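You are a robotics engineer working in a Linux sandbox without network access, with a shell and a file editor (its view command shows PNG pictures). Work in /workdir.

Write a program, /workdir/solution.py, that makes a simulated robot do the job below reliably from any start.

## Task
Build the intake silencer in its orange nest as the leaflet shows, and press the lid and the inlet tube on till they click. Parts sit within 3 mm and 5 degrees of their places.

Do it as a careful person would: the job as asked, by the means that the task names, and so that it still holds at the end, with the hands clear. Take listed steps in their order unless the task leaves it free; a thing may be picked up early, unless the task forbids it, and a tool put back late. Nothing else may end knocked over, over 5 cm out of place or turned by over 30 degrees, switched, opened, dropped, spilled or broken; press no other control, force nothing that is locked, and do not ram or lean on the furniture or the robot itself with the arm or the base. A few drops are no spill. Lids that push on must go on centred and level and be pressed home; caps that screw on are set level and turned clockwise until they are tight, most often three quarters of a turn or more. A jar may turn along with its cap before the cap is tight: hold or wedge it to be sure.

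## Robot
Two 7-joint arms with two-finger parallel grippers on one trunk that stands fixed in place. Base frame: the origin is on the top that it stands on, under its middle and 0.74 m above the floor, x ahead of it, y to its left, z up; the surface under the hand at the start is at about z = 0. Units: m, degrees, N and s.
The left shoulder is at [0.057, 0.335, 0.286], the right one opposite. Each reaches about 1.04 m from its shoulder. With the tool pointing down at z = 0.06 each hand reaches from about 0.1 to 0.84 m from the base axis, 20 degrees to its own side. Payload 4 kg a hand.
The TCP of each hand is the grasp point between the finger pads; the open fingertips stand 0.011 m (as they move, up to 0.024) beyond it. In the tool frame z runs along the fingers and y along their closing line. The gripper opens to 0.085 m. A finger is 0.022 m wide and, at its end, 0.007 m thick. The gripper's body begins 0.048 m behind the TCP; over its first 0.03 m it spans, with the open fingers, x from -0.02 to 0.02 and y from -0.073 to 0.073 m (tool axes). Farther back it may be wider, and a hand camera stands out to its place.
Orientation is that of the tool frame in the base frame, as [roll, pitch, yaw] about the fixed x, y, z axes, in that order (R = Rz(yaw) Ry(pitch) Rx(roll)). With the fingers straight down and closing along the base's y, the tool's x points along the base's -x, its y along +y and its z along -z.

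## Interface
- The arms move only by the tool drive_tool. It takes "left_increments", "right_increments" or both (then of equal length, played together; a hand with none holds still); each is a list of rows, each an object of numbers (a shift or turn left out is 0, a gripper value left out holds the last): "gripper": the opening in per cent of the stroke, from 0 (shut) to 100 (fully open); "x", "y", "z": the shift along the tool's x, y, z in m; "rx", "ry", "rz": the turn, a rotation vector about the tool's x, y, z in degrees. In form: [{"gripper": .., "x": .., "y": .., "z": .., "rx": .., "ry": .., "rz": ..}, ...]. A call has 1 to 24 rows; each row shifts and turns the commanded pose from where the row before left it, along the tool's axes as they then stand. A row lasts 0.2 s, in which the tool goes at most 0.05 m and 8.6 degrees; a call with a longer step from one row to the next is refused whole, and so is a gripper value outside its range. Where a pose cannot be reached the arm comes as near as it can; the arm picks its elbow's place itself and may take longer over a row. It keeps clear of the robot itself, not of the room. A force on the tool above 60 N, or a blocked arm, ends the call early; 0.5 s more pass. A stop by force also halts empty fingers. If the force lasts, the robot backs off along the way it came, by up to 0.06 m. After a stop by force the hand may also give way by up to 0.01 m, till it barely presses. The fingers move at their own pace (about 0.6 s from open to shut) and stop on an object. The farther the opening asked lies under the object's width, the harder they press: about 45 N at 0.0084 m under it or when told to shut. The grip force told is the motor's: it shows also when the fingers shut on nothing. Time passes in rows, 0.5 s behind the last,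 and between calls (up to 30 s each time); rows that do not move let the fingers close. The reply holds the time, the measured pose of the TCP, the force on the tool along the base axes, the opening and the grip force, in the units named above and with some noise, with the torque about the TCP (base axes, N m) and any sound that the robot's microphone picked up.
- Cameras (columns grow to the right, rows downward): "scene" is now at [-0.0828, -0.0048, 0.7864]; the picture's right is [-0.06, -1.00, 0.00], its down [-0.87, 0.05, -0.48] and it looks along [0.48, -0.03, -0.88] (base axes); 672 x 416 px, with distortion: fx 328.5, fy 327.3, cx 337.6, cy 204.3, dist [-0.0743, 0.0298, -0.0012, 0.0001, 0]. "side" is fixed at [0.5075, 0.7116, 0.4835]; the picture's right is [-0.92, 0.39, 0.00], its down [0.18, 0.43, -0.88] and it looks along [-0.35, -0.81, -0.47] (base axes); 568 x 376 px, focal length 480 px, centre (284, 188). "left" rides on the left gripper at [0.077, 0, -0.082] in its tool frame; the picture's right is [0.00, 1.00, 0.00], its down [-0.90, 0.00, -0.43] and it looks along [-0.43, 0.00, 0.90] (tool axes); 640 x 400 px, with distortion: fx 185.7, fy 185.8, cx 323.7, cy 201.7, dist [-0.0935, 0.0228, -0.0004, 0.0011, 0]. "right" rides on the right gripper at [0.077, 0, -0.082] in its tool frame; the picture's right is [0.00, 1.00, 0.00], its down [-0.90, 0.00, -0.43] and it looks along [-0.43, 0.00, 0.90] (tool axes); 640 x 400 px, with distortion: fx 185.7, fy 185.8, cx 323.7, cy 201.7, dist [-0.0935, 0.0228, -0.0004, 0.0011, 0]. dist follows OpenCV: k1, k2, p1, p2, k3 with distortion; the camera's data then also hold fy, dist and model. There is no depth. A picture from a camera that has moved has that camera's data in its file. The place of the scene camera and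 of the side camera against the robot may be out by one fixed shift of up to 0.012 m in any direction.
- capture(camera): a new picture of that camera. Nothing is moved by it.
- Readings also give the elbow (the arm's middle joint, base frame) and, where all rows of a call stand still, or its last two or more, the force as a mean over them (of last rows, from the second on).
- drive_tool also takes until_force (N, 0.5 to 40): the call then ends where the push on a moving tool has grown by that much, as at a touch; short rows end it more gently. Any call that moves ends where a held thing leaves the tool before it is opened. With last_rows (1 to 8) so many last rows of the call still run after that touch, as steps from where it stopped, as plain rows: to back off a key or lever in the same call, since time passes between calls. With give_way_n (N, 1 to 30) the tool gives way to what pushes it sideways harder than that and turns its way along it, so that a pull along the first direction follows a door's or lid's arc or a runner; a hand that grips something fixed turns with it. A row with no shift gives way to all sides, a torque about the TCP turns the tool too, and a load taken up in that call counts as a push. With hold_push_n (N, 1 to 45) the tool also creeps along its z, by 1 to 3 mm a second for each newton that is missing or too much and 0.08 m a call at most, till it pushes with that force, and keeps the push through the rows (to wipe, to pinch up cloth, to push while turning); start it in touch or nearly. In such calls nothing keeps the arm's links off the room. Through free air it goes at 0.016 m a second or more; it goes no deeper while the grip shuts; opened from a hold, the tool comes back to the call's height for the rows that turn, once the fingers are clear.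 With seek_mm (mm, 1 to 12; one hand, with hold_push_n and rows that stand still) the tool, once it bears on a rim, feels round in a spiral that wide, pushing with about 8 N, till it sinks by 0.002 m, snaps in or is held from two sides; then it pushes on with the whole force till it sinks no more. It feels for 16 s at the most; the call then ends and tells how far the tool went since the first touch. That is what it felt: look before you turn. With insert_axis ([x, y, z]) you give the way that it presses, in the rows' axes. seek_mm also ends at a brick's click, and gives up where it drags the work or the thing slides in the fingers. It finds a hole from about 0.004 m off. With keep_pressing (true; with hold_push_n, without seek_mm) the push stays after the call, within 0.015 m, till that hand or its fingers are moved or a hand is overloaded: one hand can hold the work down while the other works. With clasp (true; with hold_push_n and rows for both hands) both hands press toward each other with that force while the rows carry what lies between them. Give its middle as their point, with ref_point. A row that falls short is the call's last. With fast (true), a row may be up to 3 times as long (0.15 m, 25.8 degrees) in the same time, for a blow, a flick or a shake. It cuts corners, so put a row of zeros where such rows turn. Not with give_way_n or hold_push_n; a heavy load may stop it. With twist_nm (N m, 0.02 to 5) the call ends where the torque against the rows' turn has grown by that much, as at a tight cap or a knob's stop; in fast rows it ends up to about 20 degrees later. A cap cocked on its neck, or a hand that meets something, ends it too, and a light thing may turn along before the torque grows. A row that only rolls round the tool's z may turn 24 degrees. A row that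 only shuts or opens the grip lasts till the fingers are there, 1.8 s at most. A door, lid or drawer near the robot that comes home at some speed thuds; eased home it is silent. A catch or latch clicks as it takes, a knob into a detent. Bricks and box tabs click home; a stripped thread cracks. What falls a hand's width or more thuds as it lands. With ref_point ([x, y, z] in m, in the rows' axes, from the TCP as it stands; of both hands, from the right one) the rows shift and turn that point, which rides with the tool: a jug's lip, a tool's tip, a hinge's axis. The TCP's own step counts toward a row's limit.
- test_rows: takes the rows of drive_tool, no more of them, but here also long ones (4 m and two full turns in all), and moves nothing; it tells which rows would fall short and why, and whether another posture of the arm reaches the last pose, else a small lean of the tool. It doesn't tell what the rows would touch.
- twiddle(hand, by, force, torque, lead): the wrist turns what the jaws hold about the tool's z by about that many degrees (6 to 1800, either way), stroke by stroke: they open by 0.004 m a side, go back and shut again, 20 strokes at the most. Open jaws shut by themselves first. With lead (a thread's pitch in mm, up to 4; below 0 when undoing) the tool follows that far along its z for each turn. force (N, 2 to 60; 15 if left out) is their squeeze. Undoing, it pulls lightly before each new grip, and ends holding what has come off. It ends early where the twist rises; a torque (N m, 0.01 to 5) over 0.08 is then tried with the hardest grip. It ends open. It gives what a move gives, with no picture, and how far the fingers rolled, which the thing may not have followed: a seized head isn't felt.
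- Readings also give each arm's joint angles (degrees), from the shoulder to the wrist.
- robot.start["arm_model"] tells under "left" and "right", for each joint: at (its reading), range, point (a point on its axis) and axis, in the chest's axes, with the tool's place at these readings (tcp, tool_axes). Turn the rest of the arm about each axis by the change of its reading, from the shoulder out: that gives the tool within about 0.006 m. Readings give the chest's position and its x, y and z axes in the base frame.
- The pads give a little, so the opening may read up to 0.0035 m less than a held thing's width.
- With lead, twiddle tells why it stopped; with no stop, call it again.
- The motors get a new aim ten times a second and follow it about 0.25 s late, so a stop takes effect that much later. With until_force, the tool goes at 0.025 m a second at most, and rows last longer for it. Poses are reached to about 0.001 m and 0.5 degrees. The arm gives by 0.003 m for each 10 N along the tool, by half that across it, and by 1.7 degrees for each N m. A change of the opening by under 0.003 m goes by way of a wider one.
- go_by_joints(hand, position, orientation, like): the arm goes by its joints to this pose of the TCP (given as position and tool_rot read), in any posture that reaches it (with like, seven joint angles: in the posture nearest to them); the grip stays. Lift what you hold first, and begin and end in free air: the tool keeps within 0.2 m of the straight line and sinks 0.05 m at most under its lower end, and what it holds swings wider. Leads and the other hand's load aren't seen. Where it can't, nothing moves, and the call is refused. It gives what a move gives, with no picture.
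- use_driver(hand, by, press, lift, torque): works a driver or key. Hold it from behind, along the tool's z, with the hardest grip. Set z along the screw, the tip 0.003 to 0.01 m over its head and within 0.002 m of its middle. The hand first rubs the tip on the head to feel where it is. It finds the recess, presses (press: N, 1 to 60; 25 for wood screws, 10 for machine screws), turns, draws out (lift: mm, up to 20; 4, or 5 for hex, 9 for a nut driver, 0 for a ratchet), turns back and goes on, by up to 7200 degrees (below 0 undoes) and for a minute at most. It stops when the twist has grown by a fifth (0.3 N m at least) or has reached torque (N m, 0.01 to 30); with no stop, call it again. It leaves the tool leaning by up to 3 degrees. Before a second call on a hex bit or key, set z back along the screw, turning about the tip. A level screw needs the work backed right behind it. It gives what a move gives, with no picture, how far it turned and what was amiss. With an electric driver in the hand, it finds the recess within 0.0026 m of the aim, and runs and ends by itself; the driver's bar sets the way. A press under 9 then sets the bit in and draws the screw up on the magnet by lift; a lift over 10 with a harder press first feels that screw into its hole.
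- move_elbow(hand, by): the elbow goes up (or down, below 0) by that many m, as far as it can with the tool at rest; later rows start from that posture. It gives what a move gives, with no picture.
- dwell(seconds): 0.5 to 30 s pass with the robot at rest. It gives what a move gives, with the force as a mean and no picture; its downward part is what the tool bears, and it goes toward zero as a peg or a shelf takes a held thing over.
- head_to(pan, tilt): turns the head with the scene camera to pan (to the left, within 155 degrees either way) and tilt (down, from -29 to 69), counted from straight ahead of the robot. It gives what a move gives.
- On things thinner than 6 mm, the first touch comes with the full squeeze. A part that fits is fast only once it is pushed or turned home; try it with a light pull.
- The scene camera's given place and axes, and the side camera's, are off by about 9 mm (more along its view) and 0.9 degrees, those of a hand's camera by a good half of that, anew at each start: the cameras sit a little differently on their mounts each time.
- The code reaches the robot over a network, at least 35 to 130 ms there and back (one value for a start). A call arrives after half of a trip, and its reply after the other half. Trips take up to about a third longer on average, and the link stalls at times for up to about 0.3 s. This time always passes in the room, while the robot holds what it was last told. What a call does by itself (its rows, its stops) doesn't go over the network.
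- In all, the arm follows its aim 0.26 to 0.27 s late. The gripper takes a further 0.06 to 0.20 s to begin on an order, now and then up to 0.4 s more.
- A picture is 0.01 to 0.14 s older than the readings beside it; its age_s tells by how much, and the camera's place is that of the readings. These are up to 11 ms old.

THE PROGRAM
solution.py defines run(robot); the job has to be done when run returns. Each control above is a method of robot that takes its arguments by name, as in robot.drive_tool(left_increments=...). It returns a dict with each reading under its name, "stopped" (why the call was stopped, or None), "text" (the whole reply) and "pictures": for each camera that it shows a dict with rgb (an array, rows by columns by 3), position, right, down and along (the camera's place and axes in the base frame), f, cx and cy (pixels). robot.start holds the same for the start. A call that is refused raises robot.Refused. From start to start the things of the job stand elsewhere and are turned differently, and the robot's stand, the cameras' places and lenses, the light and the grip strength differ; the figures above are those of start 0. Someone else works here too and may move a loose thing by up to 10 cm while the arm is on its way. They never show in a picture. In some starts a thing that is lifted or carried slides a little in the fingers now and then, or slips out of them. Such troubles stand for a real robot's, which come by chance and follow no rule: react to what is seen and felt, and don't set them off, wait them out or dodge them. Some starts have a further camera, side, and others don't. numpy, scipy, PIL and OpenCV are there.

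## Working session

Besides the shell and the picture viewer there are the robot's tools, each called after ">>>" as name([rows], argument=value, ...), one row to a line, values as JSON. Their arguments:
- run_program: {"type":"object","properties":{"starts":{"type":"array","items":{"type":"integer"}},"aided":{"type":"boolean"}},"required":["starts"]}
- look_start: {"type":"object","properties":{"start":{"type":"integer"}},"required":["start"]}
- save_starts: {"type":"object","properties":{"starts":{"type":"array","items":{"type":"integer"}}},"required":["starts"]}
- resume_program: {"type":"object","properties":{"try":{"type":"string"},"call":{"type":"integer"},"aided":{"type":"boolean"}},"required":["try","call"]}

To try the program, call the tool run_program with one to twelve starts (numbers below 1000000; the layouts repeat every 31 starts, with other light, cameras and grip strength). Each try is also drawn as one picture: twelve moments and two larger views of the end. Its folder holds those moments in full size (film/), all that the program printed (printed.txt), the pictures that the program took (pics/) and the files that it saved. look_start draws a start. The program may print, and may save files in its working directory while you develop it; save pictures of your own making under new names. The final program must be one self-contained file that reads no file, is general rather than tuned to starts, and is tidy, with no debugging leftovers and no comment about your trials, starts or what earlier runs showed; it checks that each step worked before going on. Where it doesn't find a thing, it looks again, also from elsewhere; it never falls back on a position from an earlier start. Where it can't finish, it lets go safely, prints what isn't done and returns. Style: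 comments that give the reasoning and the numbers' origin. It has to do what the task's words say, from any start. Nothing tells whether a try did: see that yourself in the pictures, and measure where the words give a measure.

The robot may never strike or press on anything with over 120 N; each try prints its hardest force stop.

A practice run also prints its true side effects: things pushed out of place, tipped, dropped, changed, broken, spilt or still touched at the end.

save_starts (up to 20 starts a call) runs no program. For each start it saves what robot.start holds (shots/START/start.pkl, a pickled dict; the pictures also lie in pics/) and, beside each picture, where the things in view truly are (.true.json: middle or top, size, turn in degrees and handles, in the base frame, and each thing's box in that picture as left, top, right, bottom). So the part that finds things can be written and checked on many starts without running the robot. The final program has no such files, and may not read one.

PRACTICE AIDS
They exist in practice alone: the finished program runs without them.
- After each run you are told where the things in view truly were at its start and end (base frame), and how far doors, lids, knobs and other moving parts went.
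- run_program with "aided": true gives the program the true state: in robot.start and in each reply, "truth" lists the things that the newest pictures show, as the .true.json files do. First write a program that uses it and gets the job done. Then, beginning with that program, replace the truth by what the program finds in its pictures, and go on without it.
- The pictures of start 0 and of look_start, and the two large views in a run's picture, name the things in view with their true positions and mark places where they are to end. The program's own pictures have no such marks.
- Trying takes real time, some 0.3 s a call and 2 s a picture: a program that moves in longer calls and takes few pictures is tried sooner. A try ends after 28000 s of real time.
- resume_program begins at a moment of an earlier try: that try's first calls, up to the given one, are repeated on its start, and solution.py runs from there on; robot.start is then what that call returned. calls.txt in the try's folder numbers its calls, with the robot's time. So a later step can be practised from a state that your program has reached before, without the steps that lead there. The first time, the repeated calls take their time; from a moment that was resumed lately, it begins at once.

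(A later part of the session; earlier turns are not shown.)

```bash
cd /workdir; cat src/g_job.py
```

```text
# ------------------------------------------------------------------------------------- gripping

YAWS = DEG * np.arange(0, 360, 15)
RELEASE = 8 * MM  # the fingers open by this much to let go
SURE = 0.5  # the least score at which a measured part is believed

Plan = namedtuple('Plan', 'route width spare direct cost')


def poses_holding(point, local, yaw, lean):
    """Tool poses with these yaws and leans that bring a point given in tool axes to a point of the bench."""
    poses = np.c_[np.zeros((len(yaw), 3)), yaw, lean]
    poses[:, :3] = point - (tool_axes(poses) @ np.asarray(local)[..., None])[..., 0]
    return poses


def grasps(part, state, floor, by_ends):
    """Tool poses that grip a part across its axis, or a lying one by its ends, and what each costs."""
    course = np.arctan2(state.axis[1], state.axis[0])
    if by_ends:
        width, over = part.height, 6 * MM
        yaw, lean, rank = grid(course + DEG * np.array([90, -90]), DEG * np.array([0, 20, -20, 40]), [0]).T
        heights = np.full(len(yaw), part.height / 2)
    else:
        width, over = part.width, part.over
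        yaws = YAWS if abs(state.axis[2]) > 0.995 else [course, course + np.pi]
        leans = DEG * np.array([0, 10, -10, 20, -20, 30, -30, 45, -45, 55, 65])
        yaw, lean, rank = grid(yaws, leans, np.arange(len(part.grips))).T
        heights = part.grips[rank.astype(int)]
    poses = poses_holding(state.foot + heights[:, None] * state.axis, [0, 0, tip_reach(width) - over], yaw, lean)
    corner = poses[:, 2] - tip_reach(width) * np.cos(lean) - PAD_HALF_WIDTH * np.abs(np.sin(lean))
    poses[:, 2] += np.maximum(floor + 2 * MM - corner, 0)  # the pads' lowest corner stays 2 mm off the surface
    return poses, 3 * np.abs(lean) + 0.4 * rank, width


def in_hand(part, state, position, axes, by_ends=False):
    """A part's state in tool axes once the pads have centred and squared it."""
    middle, axis = (part.middle(state) - position) @ axes * [1, 0, 1], state.axis @ axes
    axis = unit(axis * ([0, 1, 0] if by_ends else [1, 0, 1]))
    return State(middle - axis * part.height / 2, axis)


def upright_lean(grip):
    """The lean of the tool at which the held part stands upright."""
    return np.arctan2(grip.axis[0], -grip.axis[2]) if abs(grip.axis[1]) < 0.5 else np.pi


def load_shape(part, grip):
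    """Points round a held part; a thin one is widened so that nothing slips between two poses of a path."""
    height, share_out, angle = grid([0, part.height], [0.5, 1], YAWS[::2]).T
    points = (share_out * max(part.radius, 0.014))[:, None] * heading(angle) + height[:, None] * UP
    return grip.foot + points @ axes_along(grip.axis).T, np.zeros(len(points))


# -------------------------------------------------------------------------------------- the job

class Job:
    def __init__(self, robot):
        self.robot, self.reading = robot, robot.start
        self.arms = [Arm(self, name) for name in HANDS]
        self.arm = self.bench = None  # the arm at work, and what is known of the bench
        self.head_offset = np.zeros(3)
        self.held = None  # the part in the fingers, its state in tool axes and the width gripped
        self.last_seen = {}
        self.clicked = False

    def call(self, tool, **arguments):
        self.reading = getattr(self.robot, tool)(**arguments)
        self.clicked |= any('snap' in line or 'click' in line for line in self.reading['text'].splitlines()
                            if line.startswith('heard'))
        return self.reading['stopped']

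    def other(self, arm):
        return self.arms[arm is self.arms[0]]

    def build(self):
        self.find_bench()
        for self.arm in self.arms:
            self.park()
        self.survey()
        first = min(self.arms, key=lambda arm: norm(arm.shoulder - self.last_seen.get(BOWL, self.bench.nest.origin)))
        for arm in (self.other(first), first):  # both now, while the ring is still empty
            self.use(arm)
            self.calibrate()
        for part in PARTS:
            self.fit(part)
        self.park()

    # Moving about.

    def go(self, goals, costs, gap, **options):
        """Takes the cheapest route that model and controller both accept; says which goal it led to."""
        arm = self.arm
        routes = arm.routes(goals, costs, [arm.gap, gap], self.bench.things(), **options)
        route = next(filter(arm.allowed, itertools.islice(routes, 12)), None)
        if route is None:
            raise Upset(f'no way for the {arm.name} arm')
        arm.travel(route.path, gap)
        return goals[route.goal]

    def park(self):
        """High over the leaflet and out to the arm's own side, where it hides little from the head."""
        arm = self.arm
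        goals = grid([0.3, 0.36, 0.42], np.sign(arm.shoulder[1]) * np.array([0.2, 0.26, 0.32, 0.38]), [0.34],
                     DEG * np.array([150, 180, 210]), [0])
        self.go(goals, 15 * (0.38 - np.abs(goals[:, 1])) + 3 * np.abs(goals[:, 0] - 0.36), FULL_GAP)
        arm.rest = arm.joints

    def use(self, arm):
        if arm is not self.arm and norm(self.arm.joints - self.arm.rest) > 2 * DEG:
            self.park()
        self.arm = arm
        self.bench.nest = arm.nest or self.bench.nest

    def look(self, point, earlier=(), distance=0.15, turned=False):
        """A hand picture of a point, from another direction than the earlier ones, or with the hand turned."""
        arm = self.arm
        yaw, lean, ahead, aside, extra = grid(YAWS, DEG * np.array([-15, 0, 15, 30, 45]), DEG * np.array([-5, 20]),
                                              DEG * np.array([-20, 0, 20]), [0, 0.04, 0.1]).T
        ray = unit(np.c_[-np.tan(ahead), np.tan(aside), np.ones(len(yaw))])
        goals = poses_holding(point, arm.camera + (distance + extra)[:, None] * ray, yaw, lean)
        cameras = goals[:, :3] + tool_axes(goals) @ arm.camera
        slant = angle_between(cameras - point, UP)
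        good = (slant < 45 * DEG) & (goals[:, 2] > 0.09) & self.bench.open_to(cameras, point)  # 0.09: over any part
        costs = 20 * extra + np.abs(lean) + 2 * np.abs(slant - 25 * DEG)
        stack = [part.solid(self.bench.home(part)) for part in self.bench.seated]
        if stack and clearance(stack, point) > 0 and norm((point - self.bench.nest.origin)[:2]) > RING_BORE:
            costs += 3 * ~in_sight(cameras, np.tile(point, (len(cameras), 1)), stack)
        for view in earlier:
            good &= angle_between(cameras - point, view.position - point) > 25 * DEG
        if turned:
            apart = np.min([np.abs(wrap(yaw - np.arctan2(-view.axes[0, 0], view.axes[1, 0]))) for view in earlier], 0)
            costs += 3 * ramp(apart, 80 * DEG, 0)
        self.go(goals[good], costs[good], FULL_GAP)
        return arm.picture()

    # Finding things.

    def head_views(self):
        """The head's picture as it stands, and then, as long as more are asked for, with the head turned."""
        for pan, tilt in ((None, None), (30, 62), (-30, 62), (0, 45), (0, 60)):
            if pan is not None:
                self.call('head_to', pan=pan, tilt=tilt)
            view = View(self.robot.capture(camera='scene')['pictures']['scene'])
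            view.position = view.position + self.head_offset
            yield view

    def find_bench(self):
        for view in itertools.chain([View(self.robot.start['pictures']['scene'])], self.head_views()):
            nest, _ = match_flat(view, (0.42, 0), 0.45, PLATE_TOP, nest_pattern, YAWS)
            nest, score = match_flat(view, nest.origin, 0.02, PLATE_TOP, nest_pattern, nest.yaw + DEG * np.arange(-12, 13, 3))
            if score > 0.4:
                leaflet, score = find_leaflet(view, nest)
                if score > 0.35:
                    self.bench = Bench(nest, leaflet, find_mat(view, nest))
                    return
        raise Stuck('the nest and the leaflet were not found')

    def survey(self, view=None):
        """Notes roughly where the head sees the loose parts and the peg board."""
        bench, view = self.bench, view or next(self.head_views())
        if not bench.board:
            bench.find_board([view], bench.nest.origin, 0.45)
        finds = bench.identify([view], bench.nest.origin, 0.55, close=False)
        self.note(finds, 0.15)
        return finds

    def note(self, finds, least=SURE):
        for part, find in finds.items():
            if find.score > least:
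                self.bench.states[part], self.last_seen[part] = find.state, part.middle(find.state)

    def calibrate(self):
        """Four views of the nest, far and near, with the hand turned a quarter round each time."""
        arm, bench, views = self.arm, self.bench, []
        for distance in (0.24, 0.15, 0.22, 0.14, 0.2, 0.16):
            views.append(self.look(bench.nest.origin + PLATE_TOP * UP, views[-2:], distance, turned=bool(views)))
            if len(views) >= 4:
                mount, nest, fit = calibrate(views, bench.nest)
                if fit > 0.75:
                    break
        if fit < 0.6:
            raise Stuck(f'the {arm.name} camera could not be calibrated')
        if self.other(arm).mount is None:  # whatever the head saw is off by about as much as the nest was
            self.head_offset = nest.origin - bench.nest.origin
            bench.move(self.head_offset)
            self.last_seen = {part: point + self.head_offset for part, point in self.last_seen.items()}
        arm.mount, arm.nest, bench.nest = mount, nest, nest
        self.study([view.remounted(mount) for view in views[::-1]], nest.origin)

    def study(self, views, point):
        """Measures whatever these views show round a point."""
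        self.bench.find_board(views, point, 0.13)
        finds = self.bench.identify(views, point, 0.13, close=True)
        self.note(finds)
        return {part: find for part, find in finds.items() if find.score > SURE}

    def inspect(self, part, point):
        """Looks at a point from two sides; gives the part's state if it is thereabouts."""
        for _ in range(2):
            views = [self.look(point)]
            views.append(self.look(point, views))
            find = self.study(views, point).get(part)
            if find is None:
                return None
            if norm(part.middle(find.state) - point) < 0.05:
                break
            point = part.middle(find.state)  # too near the picture's edge for a good measure
        return find.state

    def leads(self, part):
        """Places to look for a part, the likeliest first."""
        if part in self.last_seen:
            yield self.last_seen[part]
        self.park()
        for view in self.head_views():
            find = self.survey(view).get(part)
            if find:
                yield part.middle(find.state)
        bench = self.bench
        yield from (spot.origin + 0.025 * UP for spot in (bench.nest, bench.board) if spot)
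        for point in bench.nest.origin + np.r_[0.16 * heading(YAWS[::4]), 0.32 * heading(YAWS[::2])] + 0.02 * UP:
            if bench.on_mat(point) > 0 and clearance(bench.furniture(), point) > 0.02:
                yield point

    def locate(self, part):
        """Finds a part and measures it with the camera of the arm that is to take it."""
        tried = []
        for point in self.leads(part):
            if any(norm(point - old) < 0.02 for old in tried):
                continue
            tried.append(point)
            guess = self.bench.states.get(part) or self.bench.resting(part, point, UP)
            for arm in self.ranked_arms(part, guess):
                self.use(arm)
                try:
                    state = self.inspect(part, point)
                except Upset as upset:
                    self.recover(upset)
                    continue
                if state:
                    return state
                break
            self.bench.states.pop(part, None)
        raise Stuck(f'the {part.name} was not found')

    # Planning.

    def puts(self, part, grip, direct):
        """Tool poses that put a held part into the nest, or else down on the mat, upright if that can be."""
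        lean, bench = upright_lean(grip), self.bench
        if direct:
            poses = poses_holding(bench.home(part).foot, grip.foot, YAWS, np.full(len(YAWS), lean))
            return poses[:len(YAWS) * (abs(lean) < 50 * DEG)], np.zeros(len(YAWS))[:len(YAWS) * (abs(lean) < 50 * DEG)]
        height = part.height / 2
        if abs(lean) > 50 * DEG:  # the hand cannot lean that far over the table: the part goes on its side
            lean, height = (lean - np.sign(lean) * 90 * DEG) * (abs(grip.axis[1]) < 0.5), part.radius
        spots = bench.free_spots(part, self.last_seen[part])[:24:3]
        rank, yaw = grid(np.arange(len(spots)), YAWS).T
        middle = grip.foot + grip.axis * part.height / 2
        return poses_holding(spots[rank.astype(int)] + height * UP, middle, yaw, np.full(len(yaw), lean)), 0.15 * rank

    def carries(self, arm, part, grip, width, direct, start=None):
        """Routes for a held part. It comes down on the nest from 10 mm over whatever stands in it."""
        bench = self.bench
        top = max([RING_TOP] + [other.seat + other.height for other in bench.seated])
        drop = top + 0.01 - part.seat if direct else 0.02
        return arm.routes(*self.puts(part, grip, direct), [width, width + RELEASE], bench.things(skip=part),
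                          drop=drop, load=load_shape(part, grip), start=start, batches=4)

    def plan(self, arm, part, state, may_seat=True):
        """A grasp from which the part can be put in; failing that, one that brings it to a better place."""
        bench = self.bench
        things = bench.things(skip=part)
        ways = [(True, False)] * may_seat + [(False, False)] + [(False, True)] * int(abs(state.axis[2]) < 0.2)
        for (direct, by_ends), spare in itertools.product(ways, (0.02, 0.007)):
            poses, costs, width = grasps(part, state, bench.floor(part.middle(state)), by_ends)
            grips = [in_hand(part, state, pose[:3], tool_axes(pose), by_ends) for pose in poses]
            verdicts = {}
            for i, grip in enumerate(grips):
                key = tuple(np.round(np.r_[grip.foot, 0.03 * grip.axis], 4))
                if key not in verdicts:
                    puts = self.puts(part, grip, direct)[0][:len(YAWS)]
                    room = arm.room(puts, hand_shape([width, width + RELEASE]), [TABLE] + things)
                    lean = abs(upright_lean(grip))
                    verdicts[key] = np.inf if not (room > 0.5 * MM).any() else 3 * min(lean, 2.0) + 3 * (lean > 50 * DEG)
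                costs[i] += verdicts[key]
            good = np.isfinite(costs)
            drop = max(0.035, (part.height if abs(state.axis[2]) > 0.2 else 2 * part.radius) + 0.005)
            picks = arm.routes(poses[good], costs[good], [width, width + spare], things + [part.solid(state, -3 * MM)], drop=drop)
            for pick in itertools.islice(picks, 10):
                grip = grips[np.flatnonzero(good)[pick.goal]]
                for carry in itertools.islice(self.carries(arm, part, grip, width, direct, pick), 2):
                    if arm is not self.arm or arm.allowed(pick, carry):
                        return Plan(pick, width, spare, direct, costs[good][pick.goal] + 4 * (not direct))
        return None

    def ranked_arms(self, part, state):
        """The arm at work stays at work unless the other has a clearly better grasp."""
        costs = {}
        for arm in (self.arm, self.other(self.arm)):
            plan = self.plan(arm, part, state)
            costs[arm] = (plan.cost if plan else 99) + 0.7 * (arm is not self.arm)
            if costs[arm] < 0.7:
                return [arm, self.other(arm)]
        return sorted(costs, key=costs.get)

    # Handling.

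    def fit(self, part):
        """Goes on with a part until a picture shows it seated."""
        for _ in range(10):
            try:
                if part is BOWL and self.clear_ring():
                    continue
                if self.transfer(part, self.locate(part)) and self.confirm(part):
                    print(f'the {part.name} is seated')
                    return
            except Upset as upset:
                self.recover(upset)
        raise Stuck(f'the {part.name} would not go in')

    def clear_ring(self):
        """Sets aside a part that stands where the bowl is to go; says whether there was one."""
        for part, state in self.bench.states.items():
            gap = norm((part.middle(state) - self.bench.nest.origin)[:2]) - BOWL.radius
            if part is not BOWL and gap < (part.radius if abs(state.axis[2]) > 0.9 else part.height / 2) + MM:
                self.transfer(part, self.locate(part), may_seat=False)
                return True
        return False

    def transfer(self, part, state, may_seat=True):
        """Takes a part to the nest or to a better place; says whether it is now in the nest."""
        home = self.bench.home(part)
        if may_seat and norm((state.foot - home.foot)[:2]) < 3 * MM and angle_between(state.axis, UP) < 8 * DEG:
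            if state.foot[2] - home.foot[2] < (12 if part.snaps else 2) * MM:
                return True
        plan = self.plan(self.arm, part, state, may_seat)
        if plan is None:
            self.use(self.other(self.arm))
            raise Upset(f'no grasp for the {part.name}')
        self.pick(part, state, plan)
        if plan.direct:
            self.insert()
        else:
            self.set_down()
        return plan.direct

    def pick(self, part, state, plan):
        arm, path = self.arm, plan.route.path.copy()
        grasp = path[-1].copy()
        hover = max(0.03, (part.solid(state).foot[2] + part.height * max(state.axis[2], 0) + 0.012) - (grasp[2] - tip_reach(plan.width)))
        path[RISE + CROSS:, 2] = np.maximum(path[RISE + CROSS:, 2], min(grasp[2] + hover, path[RISE + CROSS - 1, 2]))
        arm.travel(path, plan.width + plan.spare)

        # Someone may have moved the part while the hand was on its way.
        views, covers = [arm.picture()], self.bench.covers(part, part.middle(state))
        seen, fit = part.refine(views, state, covers, SLIDING)
        if np.sqrt(fit * part.rate(views, seen, np.zeros((1, 3)), covers)[0]) < 0.8 * SURE:
            raise Upset(f'the {part.name} is no longer where it was')
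        grasp[:3] += seen.foot - state.foot
        arm.settle(np.r_[grasp[:2], arm.position[2], grasp[3:]])
        if arm.shift(grasp[:3] - arm.position, 5 * MM, until_force=6):
            raise Upset(f'a finger met something beside the {part.name}')
        arm.settle(grasp)
        arm.open_to(0)
        if abs(arm.gap - plan.width) > 4 * MM:
            raise Upset(f'the fingers did not close on the {part.name}')
        self.held = part, in_hand(part, seen, arm.position, arm.axes, plan.width != part.width), plan.width
        self.bench.states.pop(part)
        self.check_grip()

    def check_grip(self):
        """Measures the held part again: it may have slid or swung between the pads."""
        arm, (part, grip, width) = self.arm, self.held
        if abs(arm.gap - width) > 4 * MM:
            raise Upset(f'the {part.name} has left the fingers')
        x, y, z = arm.axes.T
        free = np.array([np.r_[2 * MM * x, 0, 0, 0], np.r_[3 * MM * z, 0, 0, 0], np.r_[0, 0, 0, 3 * DEG * y]])
        state = State(arm.position + arm.axes @ grip.foot, arm.axes @ grip.axis)
        seen, fit = part.refine([arm.picture()], state, [], free)
        return in_hand(part, seen, arm.position, arm.axes, width != part.width), fit

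    def carry(self, direct):
        """Brings the held part over its place; gives the tool pose that would put it there."""
        arm, (part, grip, width) = self.arm, self.held
        route = next(filter(arm.allowed, itertools.islice(self.carries(arm, part, grip, width, direct), 12)), None)
        if route is None:
            raise Upset(f'no way to carry the {part.name}')
        path = route.path.copy()
        path[RISE + CROSS:] = path[RISE + CROSS - 1]
        arm.travel(path, step=0.03)
        return route.path[-1]

    def held_foot(self):
        return self.arm.position + self.arm.axes @ self.held[1].foot

    def insert(self):
        arm, part = self.arm, self.held[0]
        goal = self.carry(direct=True)
        self.check_grip()
        above = goal + np.r_[(part.entry - part.seat + 3 * MM) * UP, 0, 0]
        arm.settle(np.r_[above[:2], arm.position[2], above[3:]])
        if not arm.shift(above[:3] - arm.position, 5 * MM, until_force=4):
            arm.settle(above)
            arm.shift((part.seat - 4 * MM - self.held_foot()[2]) * UP, 2 * MM, until_force=4)
        self.clicked = False
        if part.snaps:
            self.press(self.held_foot()[2] - part.seat, 18)
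        self.check_grip()
        if self.held_foot()[2] - part.seat > 1.5 * MM:
            raise Upset(f'the {part.name} stopped short of its seat')
        self.release()

    def press(self, depth, force):
        """Pushes down slowly, since the arm's lag adds 4 N to the force at 5 mm/s."""
        self.arm.shift(-(depth + 8 * MM) * UP, MM, until_force=force)

    def set_down(self):
        arm = self.arm
        goal = self.carry(direct=False)
        self.check_grip()
        arm.settle(np.r_[goal[:2], arm.position[2], goal[3:]])
        arm.shift((goal[2] - 4 * MM - arm.position[2]) * UP, 2.5 * MM, until_force=3)
        self.release()

    def release(self):
        """Takes the load off (the arm gives 0.3 mm a newton), opens a little and rises clear."""
        arm, (part, grip, width) = self.arm, self.held
        state = State(self.held_foot(), arm.axes @ grip.axis)
        push = arm.read('force')[2]
        if push > 3:
            arm.shift(0.25 * MM * (push - 2) * UP, 3 * MM)
        arm.open_to(width + RELEASE)
        self.held = None
        self.note({part: Find(1.0, part, state)})
        arm.shift((part.height + 0.01) * UP, 0.012)

    def confirm(self, part):
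        """Whether two pictures show the part within 2 mm and 4 degrees of home."""
        bench, home = self.bench, self.bench.home(part)
        point = home.foot + part.height * UP
        views = [self.look(point, distance=0.14)]
        views.append(self.look(point, views, distance=0.14))
        find = bench.measure(part, views, home)
        if find.score > 0.8 * SURE and norm(find.state.foot - home.foot) < 2.5 * MM and angle_between(find.state.axis, UP) < 4 * DEG:
            bench.states[part] = home
            bench.seated.append(part)
            return True
        return False

    def recover(self, upset):
        print('trouble:', upset)
        arm = self.arm
        if self.held:
            part, _, width = self.held
            if abs(arm.gap - width) < 4 * MM:
                try:
                    return self.set_down()
                except Upset as again:
                    print('trouble:', again)
            self.last_seen[part], self.held = np.r_[arm.position[:2], 0.015], None
        if arm.position[2] < 0.15:
            arm.shift(0.05 * UP, 0.015, until_force=20)


def run(robot):
    job = Job(robot)
    try:
        job.build()
    except (Stuck, Upset, robot.Refused) as reason:
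        print('not finished:', reason)
```

```bash
cd /workdir; cat dev/build.sh; cat dev/hooks.py; cat dev/ed.py; cat dev/lib.py; cat dev/mock.py; cat /tmp/q.py
```

```text
#!/bin/bash
cd /workdir; cat src/[a-y]_*.py > solution.py
[ "$1" = final ] || cat dev/hooks.py >> solution.py
python3 -m py_compile solution.py && wc -l solution.py; rm -rf __pycache__


# ================================================================== development hooks (not in the final file)
import pickle as _pickle, time as _time, traceback as _traceback
_SHORT = {'silencer bowl': 'bowl', 'slotted core': 'core', 'pleated element': 'element', 'silencer lid': 'lid', 'inlet tube': 'tube', 'leaflet': 'leaflet', 'white peg board': 'peg', 'blue elements bin': 'bin'}
_truth, _log = {}, []
def _r(v, k=1e3, n=1): return np.round(np.asarray(v, float) * k, n).tolist()
class _Rec:
    def __init__(s, robot):
        s._robot = robot; s.start = robot.start; s.Refused = robot.Refused; s.n = 0; s._keep('start', {}, robot.start)
    def _keep(s, name, args, r):
        _log.append((name, args, r))
        for t in r.get('truth') or []: _truth[_SHORT.get(t['name'], t['name'])] = t
    def __getattr__(s, name):
        def f(**k):
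            r = getattr(s._robot, name)(**k); s.n += 1; s._keep(name, k, r)
            extra = [l for l in r['text'].split('\n') if l.startswith('heard')]
            if name == 'drive_tool':
                h = 'left' if 'left_increments' in k else 'right'; opt = {a: b for a, b in k.items() if not a.endswith('increments')}
                if extra or r['stopped'] or 'hold_push_n' in opt or norm(np.array(r[h + '_force'])) > 4:
                    print(f'   #{s.n} t{r["time"]}', opt, _r(r[h + '_position']), 'F', r[h + '_force'], 'gap', _r(r[h + '_finger_gap']), (r['stopped'] or '')[:45], extra)
            if name == 'test_rows' and 'fall short' in r['text']: print(f'   #{s.n} test:', r['text'][:150].replace('\n', ' '))
            return r
        return f
def _err(part, st):
    t = _truth.get(part.name)
    tilt = angle_between(st.axis, UP) / DEG
    return f"{part.name} at {_r(part.middle(st))} tilt {tilt:.1f}" + (f" err {_r(part.middle(st) - t['centre'])} true tilt {t['tilt']}" if t else '')
def _wrap(cls, name, after=None, before=None):
    old = getattr(cls, name)
    def f(s, *a, **k):
        if before: before(s, *a, **k)
        r = old(s, *a, **k)
        if after: after(s, r, *a, **k)
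        return r
    setattr(cls, name, f)
def _n(): return f'#{len(_log) - 1}'
def _finds(s, r, views, centre, reach, close):
    print(_n(), 'identify', 'close' if close else 'head', '; '.join(f'{_err(p, f.state)} s{f.score:.2f}' for p, f in r.items()))
_wrap(Bench, 'identify', _finds)
_wrap(Job, 'calibrate', lambda s, r: print(_n(), 'calibrated', s.arm.name, _r(s.arm.mount[:3]), _r(s.arm.mount[3:], 1 / DEG, 2), 'nest', _r(s.arm.nest.origin[:2], n=2), _r(s.arm.nest.yaw, 1 / DEG)))
_wrap(Job, 'pick', before=lambda s, part, st, plan: print(_n(), 'PICK', s.arm.name, _err(part, st), 'yaw/lean', _r(plan.route.path[-1, 3:], 1 / DEG, 0), 'direct' if plan.direct else 'RELAY', _r(plan.spare)))
def _grip(s, r, *a, **k):
    part, g, w = s.held; h = s.arm; t = _truth.get(part.name)
    print(_n(), 'grip', part.name, 'gap', _r(h.gap), 'foot', _r(g.foot), 'seen', _r(r[0].foot - g.foot), _r(wrap(upright_lean(r[0]) - upright_lean(g)), 1 / DEG), f'fit {r[1]:.2f}',
          *(('true', _r((t['centre'] - h.position) @ h.axes - part.middle(g)), t['tilt']) if t else ()), 'foot z', _r(s.held_foot()[2]))
_wrap(Job, 'check_grip', _grip)
_measure = Bench.measure
def _confirm(s, part, old=Job.confirm):
    def m(b, *a):
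        f = _measure(b, *a); print(_n(), 'confirm', _err(part, f.state), 'off home', _r(f.state.foot - b.home(part).foot), f's{f.score:.2f}'); return f
    Bench.measure = m
    try: return old(s, part)
    finally: Bench.measure = _measure
Job.confirm = _confirm
_run = run
def run(robot):
    t = _time.process_time(); rec = _Rec(robot)
    try: _run(rec)
    except Exception: print(_traceback.format_exc())
    print('END calls', rec.n, 'pictures', sum(l[0] == 'capture' for l in _log), 'cpu', round(_time.process_time() - t), 'sim', [l[2].get('time') for l in _log if l[2].get('time')][-1:])
    if not globals().get('_REPLAY'):
        with open('log.pkl', 'wb') as f: _pickle.dump(_log, f)
def sub(f,a,b):
    f='/workdir/src/'+f; s=open(f).read(); assert s.count(a)==1,(f,a,s.count(a)); open(f,'w').write(s.replace(a,b))
def span(f,a,b,new):
    f='/workdir/src/'+f; s=open(f).read(); assert s.count(a)==1,(f,a,s.count(a)); i=s.index(a); j=s.index(b,i) if b else len(s); open(f,'w').write(s[:i]+new+s[j:])
import sys,time,glob,pickle,os; sys.path.insert(0,'/workdir/dev')
from data import *
for _f in sorted(glob.glob('/workdir/src/[a-y]_*.py')): exec(compile(open(_f).read(),_f,'exec'))
def getpic(f): return list(pickle.load(open(f,'rb'))['pictures'].values())[0]
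def mk(f,mount=None,rows=240):
    p=getpic(f); v=View(p); v.rgb=p['rgb']; v.usable[rows:]=0
    return v if mount is None else v.remounted(mount)
def tile(v,centre,pts=(),half=0.05,size=300,gamma=0.6,text=''):
    c=v.project(centre); h=max(8,v.focal[0]*half/max((centre-v.position)@v.axes[:,2],.02)); k=size/(2*h)
    M=np.array([[k,0,size/2-k*c[0]],[0,k,size/2-k*c[1]]])
    rgb=v.rgb/max(np.percentile(v.rgb,99),1); rgb=(255*np.clip(rgb,0,1)**gamma).astype(np.uint8)
    im=cv2.warpAffine(rgb,M,(size,size),flags=cv2.INTER_CUBIC)
    for P,col in pts:
        for u in v.project(P)@M[:,:2].T+M[:,2]:
            if abs(u).max()<2000: cv2.circle(im,(int(u[0]*16),int(u[1]*16)),12,col,-1,cv2.LINE_AA,4)
    cv2.putText(im,text,(3,14),0,.45,(255,255,0),1,cv2.LINE_AA)
    return im
def outl(part,v,st,covers=()):
    A=axes_along(st.axis); return st.foot+part.outline(v,st.foot,A,list(covers))[0]@A.T
def save(ims,cols=6,out='/tmp/a.png'):
    ims=list(ims); cols=min(cols,len(ims)); ims+= [np.zeros_like(ims[0])]*(-len(ims)%cols)
    cv2.imwrite(out,np.vstack([np.hstack(ims[i:i+cols]) for i in range(0,len(ims),cols)])[...,::-1])
BYNAME={p.name:p for p in PARTS}
_vc={}
def cases(kind,runs='*'):
    for f in sorted(glob.glob(f'/workdir/dev/cases/{runs}.pkl')):
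        cs,pics=pickle.load(open(f,'rb'))
        for c in cs:
            if c['kind']!=kind: continue
            vs=[]
            for d in c['views']:
                p=pics[d['index']]; v=View(p); v.rgb=p['rgb']; v.position=d['position']; v.axes=d['axes']
                v.usable=np.unpackbits(d['usable']).reshape(v.usable.shape).astype(np.float32); vs.append(v)
            b=Bench(Spot(*c['nest']),Spot(*c['leaflet']),c['mat']); b.board=c['board'] and Spot(*c['board'])
            b.seated=[BYNAME[n] for n in c['seated']]; b.states={BYNAME[n]:State(*s) for n,s in c['states'].items()}
            c['tag']=f"{c['run'].replace('_start',':')}#{c['n']}"
            yield c,b,vs
def matimg(v):
    pal=np.array([[0,110,0],[255,120,0],[255,230,0],[0,80,255],[255,255,255],[150,0,150]],np.float32)
    w=copy.copy(v); w.rgb=np.clip(np.tensordot(v.materials,pal,(0,0)),0,255)*(0.3+0.7*v.usable[...,None]); return w
def seen(v,p,m=15):
    u=v.project(np.array(p)); return sample(cv2.erode(v.usable,np.ones((m,m)),borderValue=0),u[None])[0]>.99
"""Kinematic stand-in for the robot: checks the planner on all layouts with true states."""
from lib import *
B=pickle.load(open('/workdir/dev/bench.pkl','rb'))
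class Mock:
    Refused=RuntimeError
    def __init__(s,d): s.start=d; s.r=dict(d); s.n=0; s.rows=0
    def test_rows(s,**k): return {'text':'every row is in reach'}
    def drive_tool(s,**k):
        s.n+=1
        for arm in s.job.arms:
            rows=k.get(arm.name+'_increments')
            if not rows: continue
            p,R,q=arm.position,arm.axes,arm.joints[None]; s.r=dict(s.r); assert len(rows)<=24
            for r in rows:
                d=np.array([r.get(c,0) for c in 'xyz']); w=np.array([r.get(c,0) for c in ('rx','ry','rz')]); assert norm(d)<=.05 and norm(w)<=8.6,(d,w)
                p=p+R@d; R=R@Rotation.from_rotvec(w,degrees=True).as_matrix(); x,y,z=R.T; s.rows+=1
                q,pts,e=arm.follow(q,np.r_[p,np.arctan2(-y[0],y[1]),np.arctan2(x[2],-z[2])][None])
                if 'gripper' in r: s.r[arm.name+'_finger_gap']=r['gripper']*.00085
            s.r[arm.name+'_position']=p; s.r[arm.name+'_tool_rot']=Rotation.from_matrix(R).as_euler('xyz',degrees=True); s.r[arm.name+'_joint angles']=np.degrees(q[0]); s.elbow=pts[0,3]
        s.r['stopped']=None; s.r['text']=''; return s.r
def true_state(part,t):
    if t['tilt']<20: ax=UP
    else: ax=heading(np.radians(t['yaw']))
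    return State(np.array(t['centre'])-ax*part.height/2,ax)
def setup(s):
    d,th=start(s); m=Mock(d); job=m.job=Job(m); b=B[s]
    job.bench=Bench(Spot(*b['nest']),Spot(*b['leaflet']),b['mat'])
    if 'peg' in th: job.bench.board=Spot(np.array(th['peg']['centre'])*[1,1,0],np.radians(th['peg']['yaw']))
    for part in PARTS:
        if part.name in th: job.note({part:Find(1,part,true_state(part,th[part.name]))})
    return job,m
class FV:
    def __init__(s,arm): s.position=arm.position+arm.axes@arm.camera; s.axes=arm.axes@np.array([[0,1,0],[-.9,0,-.43],[-.43,0,.9]]).T
Arm.picture=lambda a: FV(a)
def play(job,part,may=True):
    msg=''
    for k in range(4):
        st=job.bench.states[part]; job.use(job.ranked_arms(part,st)[0]); arm=job.arm
        v=[job.look(part.middle(st))]; job.look(part.middle(st),v)
        p=job.plan(arm,part,st,may)
        if p is None: return msg+f'{part.name}:NOPLAN'
        arm.travel(p.route.path,p.width); g=in_hand(part,st,arm.position,arm.axes,p.width!=part.width); job.held=part,g,p.width; job.bench.states.pop(part)
        msg+=f'{part.name}:{arm.name[0]}{round(arm.pose[4]/DEG)}'+('' if p.direct else 'R')+('n' if p.spare<.01 else '')+('E' if p.width!=part.width else '')+' '
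        goal=job.carry(p.direct); arm.shift(goal[:3]-arm.position,.02); job.release()
        if p.direct:
            job.bench.states[part]=job.bench.home(part); pt=job.bench.home(part).foot+part.height*UP
            v=[job.look(pt,distance=.14)]; job.look(pt,v,distance=.14); job.bench.seated.append(part)
        if p.direct or not may: return msg
    return msg+'LOOP'
if __name__=='__main__':
  for s in (map(int,sys.argv[1:]) if sys.argv[1:] else range(31)):
    t=time.time(); job,m=setup(s); msg=''
    try:
        for job.arm in job.arms: job.park()
        msg+=str([np.round(a.position[:2],2).tolist() for a in job.arms])
        for arm in job.arms:
            job.use(arm); vs=[]; ys=[]
            for dist in (.24,.15,.22,.14): vs.append(job.look(job.bench.nest.origin+PLATE_TOP*UP,vs[-2:],dist,bool(vs))); ys.append(round(arm.pose[3]/DEG))
            if s%8==0: msg+=f' {ys} '
        if s in (24,25): msg+=play(job,CORE,False)
        for part in PARTS:
            if part in job.bench.states: msg+=play(job,part)
        job.park()
    except Upset as e: msg+=' UPSET '+str(e)
    print(s,msg,m.n,m.rows,round(time.time()-t),flush=True)
import pickle,sys,numpy as np
log=pickle.load(open(f'/workdir/runs/{sys.argv[1]}/log.pkl','rb'))
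for i in range(int(sys.argv[2]),int(sys.argv[3])+1):
    n,a,r=log[i]; h='left' if any('left' in k for k in a) or a.get('camera')=='left' else 'right'
    rows=a.get(h+'_increments',[])
    print(i,n,{k:v for k,v in a.items() if 'incr' not in k},len(rows),r.get('time'),r.get(h+'_position'),r.get(h+'_force'),r.get(h+'_finger_gap'),r.get('stopped'))
    if len(sys.argv)>4:
        for t in r.get('truth') or []:
            if any(k in t['name'] for k in sys.argv[4:]): print('      ',t['name'],t['centre'],t['yaw'],t['tilt'])
```

```bash
cd /workdir; cat dev/cases.py; cat dev/t_head.py dev/t_grip.py dev/t_hov.py; ls runs/011_start0; ls dev/cases
```

```text
"""Replays logs with the code that made them and saves the perception cases in a code-independent form."""
import sys,pickle,glob,io,contextlib,numpy as np,os
def replay(run,code):
    log=pickle.load(open(f'/workdir/runs/{run}/log.pkl','rb'))
    G={'_REPLAY':1}; exec(code,G)
    class R:
        class Refused(Exception): pass
        start=log[0][2]; n=0
        def __getattr__(s,name):
            def f(**k):
                s.n+=1; assert log[s.n][0]==name,(s.n,name,log[s.n][0]); return log[s.n][2]
            return f
    r=R(); cases=[]
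    V=G['View']; oi=V.__init__
    def ni(s,d): oi(s,d); s.index=r.n if d is not log[0][2]['pictures']['scene'] else 0
    V.__init__=ni
    job=[None]; oj=G['Job'].__init__
    def nj(s,rb): job[0]=s; oj(s,rb)
    G['Job'].__init__=nj
    def vd(v): return dict(index=v.index,position=v.position,axes=v.axes,usable=np.packbits(v.usable>0.5))
    def snap(kind,views,**k):
        b=job[0].bench
        cases.append(dict(run=run,kind=kind,n=r.n,views=[vd(v) for v in views],nest=tuple(b.nest),leaflet=tuple(b.leaflet),mat=b.mat,board=b.board and tuple(b.board),
          seated=[p.name for p in b.seated],states={p.name:tuple(s) for p,s in b.states.items()},truth=dict(G['_truth']),**k))
    B=G['Bench']; oid=B.identify
    def nid(s,views,centre,reach,close): snap('close' if close else 'head',views,centre=centre,reach=reach); return oid(s,views,centre,reach,close)
    B.identify=nid
    P=G['Part']; orf=P.refine
    def nrf(s,views,state,covers,free,*a):
        fn=sys._getframe(1).f_code.co_name; up=sys._getframe(2).f_code.co_name
        arm=job[0].arm
        if fn=='pick': snap('hover',views,part=s.name,state=tuple(state))
        if fn=='check_grip': snap('grip',views,part=s.name,state=tuple(state),tcp=arm.position,axes=arm.axes,gap=arm.gap,where=sys._getframe(3).f_code.co_name)
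        if fn=='measure' and up=='m' and len(free)==6: snap('confirm',views,part=s.name,state=tuple(state))
        return orf(s,views,state,covers,free,*a)
    P.refine=nrf
    out=io.StringIO()
    with contextlib.redirect_stdout(out): G['run'](r)
    print(run,len(cases),r.n,len(log)-1,out.getvalue().splitlines()[-1])
    pics={}
    for c in cases:
        for v in c['views']:
            ps=log[v['index']][2]['pictures']; pics[v['index']]=ps['scene'] if v['index']==0 else list(ps.values())[0]
    os.makedirs('/workdir/dev/cases',exist_ok=True)
    pickle.dump((cases,pics),open(f'/workdir/dev/cases/{run}.pkl','wb'))
if __name__=='__main__':
    src=''.join(open(f).read() for f in sorted(glob.glob('/workdir/dev/src_v1/[a-y]_*.py')))+open('/workdir/dev/hooks.py').read()
    for run in sys.argv[1:]:
        replay(run,src+(open('/workdir/dev/truthhooks.py').read() if run.startswith('011') else ''))
exec(open('/workdir/dev/lib.py').read())
import os
bp='/workdir/dev/bench2_%s.pkl'%sys.argv[1]; B=pickle.load(open(bp,'rb')) if os.path.exists(bp) else {}
for s in starts()[int(sys.argv[1])::2]:
    d,th=start(s); v=View(d['pictures']['scene'])
    if s not in B:
        nest,_=match_flat(v,(.42,0),.45,PLATE_TOP,nest_pattern,YAWS); nest,_=match_flat(v,nest.origin,.02,PLATE_TOP,nest_pattern,nest.yaw+DEG*np.arange(-12,13,3))
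        b=Bench(nest,find_leaflet(v,nest)[0],find_mat(v,nest)); b.find_board([v],nest.origin,.45); B[s]=(tuple(b.nest),tuple(b.leaflet),b.mat,b.board and tuple(b.board))
    n,l,m,bo=B[s]; b=Bench(Spot(*n),Spot(*l),m); b.board=bo and Spot(*bo)
    t0=time.process_time(); fs=b.glimpse(v); r=apart(fs); out=[]
    for p in PARTS:
        t=th.get(p.name); f=r.get(p); ok=lambda f: t and norm((p.middle(f.state)-t['centre'])[:2])<.03
        wrong=max([0]+[g.score for g in fs if g.part is p and not ok(g)])
        if f and ok(f): out.append(f'{p.name} {f.score:.2f}/{wrong:.2f}')
        else: out.append(f'MISS {p.name} {max([0]+[g.score for g in fs if g.part is p and ok(g)]):.2f}/{wrong:.2f} {t and t["centre"]} got {f and np.round(p.middle(f.state),2)}')
    print('%4d'%s,f'{time.process_time()-t0:.0f}s','board' if bo else 'NOBOARD','; '.join(out),flush=True)
pickle.dump(B,open(bp,'wb'))
exec(open('/workdir/dev/lib.py').read())
np.set_printoptions(precision=1,suppress=True,linewidth=200)
for c,b,vs in cases('grip',sys.argv[1] if len(sys.argv)>1 else '*'):
    part=BYNAME[c['part']]; t=c['truth'][part.name]; st=State(*c['state']); A=c['axes']; y=A[:,1]; side=np.cross(y,st.axis)
    cov=[b.ring()]+[p.solid(b.home(p)) for p in b.seated]
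    shifts=-st.axis*np.arange(-2,15)[:,None]*MM; sc=part.rate(vs,st,shifts,cov); s0=State(st.foot+shifts[sc.argmax()],st.axis)
    out=[]
    for free in ([np.r_[3*MM*st.axis,0,0,0],np.r_[.5*MM*y,0,0,0]],[np.r_[3*MM*st.axis,0,0,0],np.r_[.5*MM*y,0,0,0],np.r_[.3*MM*side,0,0,0],np.r_[0,0,0,3*DEG*y]]):
        s,fit=part.refine(vs,s0,cov,np.array(free),(2,1.5,1.5)); d=part.middle(s)-part.middle(st)
        out.append(f'{np.array([d@st.axis,d@side,d@y])/MM} rot {np.cross(st.axis,s.axis)@y/DEG:.1f} fit {fit:.2f}')
    d=t['centre']-part.middle(st)
    print(f"{part.name:8s}{c['tag']:12s}{c['where']:9s} true {np.array([d@st.axis,d@side])/MM} t{t['tilt']} coarse {sc.argmax()-2} {sc.max():.2f} |",' | '.join(out))
exec(open('/workdir/dev/lib.py').read())
np.set_printoptions(precision=1,suppress=True,linewidth=200)
Z=np.zeros((1,3))
for run in sorted(os.path.basename(f)[:-4] for f in glob.glob('/workdir/dev/cases/%s.pkl'%(sys.argv[2] if len(sys.argv)>2 else '*'))):
  if sys.argv[1]=='hover':
    close=list(cases('close',run)); last=None
    for c,b,vs in cases('hover',run):
        part=BYNAME[c['part']]; t=c['truth'][part.name]; st=State(*c['state']); two=[x for x in close if x[0]['n']<c['n']][-1][2]
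        if (part,tuple(t['centre']))==last: continue
        last=(part,tuple(t['centre']))
        a=b.measure(part,two,st); h=b.measure(part,vs,a.state); j=b.measure(part,two+vs,a.state)
        x=unit((vs[0].position-t['centre'])*[1,1,0]); e=lambda f:np.array([(part.middle(f.state)-t['centre'])@x,(part.middle(f.state)-t['centre'])@np.cross(UP,x)])/MM
        print(f"{part.name:8s}{c['tag']:12s} two {a.score:.2f} {e(a)} hover {h.score:.2f} {e(h)} joint {e(j)} t{t['tilt']}")
  else:
    for c,b,vs in cases('confirm',run):
        part=BYNAME[c['part']]; t=c['truth'][part.name]; home=b.home(part)
        a=b.measure(part,vs,home); f=b.measure(part,vs,a.state,FREE); i=b.measure(part,vs,part.flipped(home))
        s=f"{part.name:8s}{c['tag']:12s} true {(t['centre']-part.middle(home))/MM} t{t['tilt']} slid {a.score:.2f} {(a.state.foot-home.foot)/MM} free {f.score:.2f} {(part.middle(f.state)-part.middle(home))/MM} t{angle_between(f.state.axis,UP)/DEG:.1f} inv {i.score:.2f}"
        s+=f" high {b.measure(part,vs,State(home.foot+4*MM*UP,UP)).score:.2f}"
        if part is ELEMENT: b.states[part]=home; b.seated.append(part); s+=f' core {b.measure(CORE,vs,b.home(CORE)).score:.2f}'
        else:
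            nx=PARTS[PARTS.index(part)+1:][:1]; b.states[part]=home; b.seated.append(part)
            s+=''.join(f' next {b.measure(n,vs,b.home(n)).score:.2f}' for n in nx)
        print(s)
calls.txt
film
film.png
log.pkl
pics
printed.txt
solution.py
010_start1.pkl
011_start0.pkl
011_start2.pkl
011_start23.pkl
011_start24.pkl
011_start26.pkl
011_start28.pkl
```

View /workdir/start0/pics/000_scene.png

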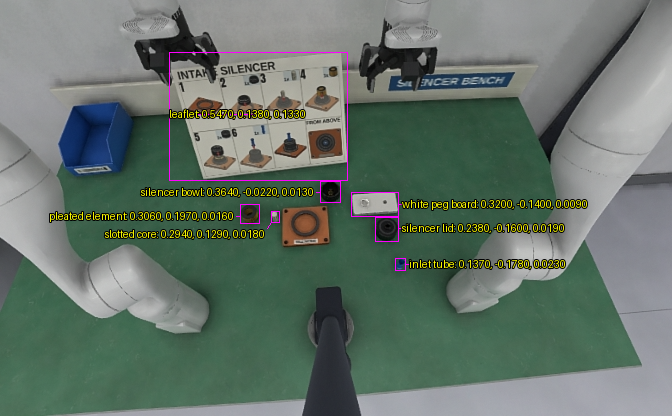

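```bash
cd /workdir; cut -c1-220 runs/011_start0/printed.txt | head -120
```

```text
#20 calibrated left [1.3, 2.2, 8.2] [-0.46, 0.67, 0.1] nest [270.26, 49.12] -0.0
#35 calibrated right [1.6, -3.2, 15.8] [-0.92, -0.49, 0.31] nest [269.87, 50.35] -0.1
#43 PICK right bowl at [364.4, -22.0, 12.5] tilt 0.0 err [0.4, -0.0, -0.5] true tilt 0 yaw/lean [-135.0, 0.0] direct 20.0
trouble: the bowl is no longer where it was
#60 PICK right bowl at [398.1, 19.4, 12.5] tilt 0.0 err [0.1, 0.4, -0.5] true tilt 0 yaw/lean [-135.0, 0.0] direct 20.0
#71 grip bowl gap 56.2 foot [-0.3, 0.0, 30.6] seen [-0.4, 0.0, 2.7] -3.4 fit 0.69 true [0.0, -0.2, -0.5] 0 foot z 0.0
#74 grip bowl gap 56.2 foot [-0.3, 0.0, 30.6] seen [-0.9, 0.0, 2.1] 0.6 fit 0.64 true [-0.4, 0.4, 0.3] 0 foot z 27.8
   #82 t113.5 {'until_force': 4} [269.9, 50.7, 40.7] F [-0.4, 0.4, 0.2] gap 56.2 stopped in row 9 (right hand): the force on t []
#83 grip bowl gap 56.2 foot [-0.3, 0.0, 30.6] seen [0.9, 0.0, -1.5] -5.0 fit 0.55 true [-0.3, 0.6, -0.4] 0 foot z 10.1
#91 confirm bowl at [270.0, 50.5, 22.5] tilt 0.0 err [-0.0, 0.5, -0.5] true tilt 0 off home [0.1, 0.1, -0.0] s0.57
the bowl is seated
#99 PICK right core at [294.2, 129.4, 18.0] tilt 0.0 err [0.2, 0.4, 0.0] true tilt 0 yaw/lean [-90.0, 0.0] direct 20.0
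trouble: the core is no longer where it was
#110 PICK right core at [294.0, 129.4, 18.0] tilt 0.0 err [0.0, 0.4, 0.0] true tilt 0 yaw/lean [-90.0, 0.0] direct 20.0
trouble: the core is no longer where it was
#121 PICK right core at [294.2, 129.3, 18.0] tilt 0.0 err [0.2, 0.3, 0.0] true tilt 0 yaw/lean [-90.0, 0.0] direct 20.0
trouble: the core is no longer where it was
#132 PICK right core at [294.1, 129.5, 18.0] tilt 0.0 err [0.1, 0.5, 0.0] true tilt 0 yaw/lean [-90.0, 0.0] direct 20.0
trouble: the core is no longer where it was
#143 PICK right core at [294.1, 129.5, 18.0] tilt 0.0 err [0.1, 0.5, 0.0] true tilt 0 yaw/lean [-90.0, 0.0] direct 20.0
trouble: the core is no longer where it was
#154 PICK right core at [294.2, 129.4, 18.0] tilt 0.0 err [0.2, 0.4, 0.0] true tilt 0 yaw/lean [-90.0, 0.0] direct 20.0
trouble: the core is no longer where it was
#165 PICK right core at [294.3, 129.5, 18.0] tilt 0.0 err [0.3, 0.5, 0.0] true tilt 0 yaw/lean [-90.0, 0.0] direct 20.0
#176 grip core gap 15.6 foot [1.0, 0.0, 44.4] seen [-0.6, 0.0, 1.1] 0.4 fit 0.77 true [0.0, 0.3, -0.0] 1 foot z 0.0
trouble: no way to carry the core
#179 grip core gap 15.6 foot [1.0, 0.0, 44.4] seen [-0.4, 0.0, 1.1] -0.6 fit 0.69 true [-0.2, -0.1, -0.5] 1 foot z 20.5
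   #183 t220.3 {'until_force': 3} [191.0, 188.3, 44.4] F [0.7, -0.7, 1.4] gap 15.6 stopped in row 10 (right hand): the force on  []
#193 PICK right core at [191.9, 189.7, 18.0] tilt 0.0 err [-0.1, 0.7, 0.0] true tilt 0 yaw/lean [-75.0, 0.0] direct 20.0
#201 grip core gap 16.1 foot [0.2, 0.0, 45.2] seen [-0.7, 0.0, 1.7] -0.6 fit 0.76 true [-0.2, 0.2, -0.0] 0 foot z 0.0
trouble: no way to carry the core
#204 grip core gap 16.1 foot [0.2, 0.0, 45.2] seen [-0.7, 0.0, 0.9] -0.2 fit 0.66 true [0.2, 0.5, -0.2] 0 foot z 19.8
   #208 t247.9 {'until_force': 3} [189.4, 189.0, 45.0] F [0.7, -0.6, 1.5] gap 16.1 stopped in row 10 (right hand): the force on  []
#218 PICK right core at [189.8, 189.5, 18.0] tilt 0.0 err [-0.2, 0.5, 0.0] true tilt 0 yaw/lean [-90.0, 0.0] direct 20.0
#229 grip core gap 16.6 foot [0.2, 0.0, 45.0] seen [-0.6, 0.0, 1.3] -0.1 fit 0.57 true [-0.0, 0.8, 0.0] 2 foot z 0.0
trouble: no way to carry the core
#232 grip core gap 16.6 foot [0.2, 0.0, 45.0] seen [-0.4, 0.0, 1.3] 0.0 fit 0.58 true [0.1, 0.1, -0.9] 2 foot z 20.1
   #236 t279.1 {'until_force': 3} [190.3, 188.2, 44.9] F [-0.1, 0.6, 0.5] gap 15.9 stopped in row 10 (right hand): the force on  []
#246 PICK right core at [191.0, 189.3, 18.0] tilt 0.0 err [-0.0, 0.3, 0.0] true tilt 0 yaw/lean [-75.0, 0.0] direct 20.0
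#257 grip core gap 15.6 foot [0.5, 0.0, 45.2] seen [-0.8, 0.0, 1.2] -0.3 fit 0.69 true [0.3, 0.1, 0.0] 1 foot z 0.0
trouble: no way to carry the core
#260 grip core gap 15.6 foot [0.5, 0.0, 45.2] seen [-0.9, 0.0, 1.1] -0.1 fit 0.68 true [-0.6, 0.0, -0.4] 2 foot z 20.6
   #264 t310.2 {'until_force': 3} [189.8, 188.7, 45.0] F [0.6, 0.2, 0.9] gap 15.6 stopped in row 10 (right hand): the force on  []
not finished: the core would not go in
END calls 266 pictures 60 cpu 36 sim [312.9]
```

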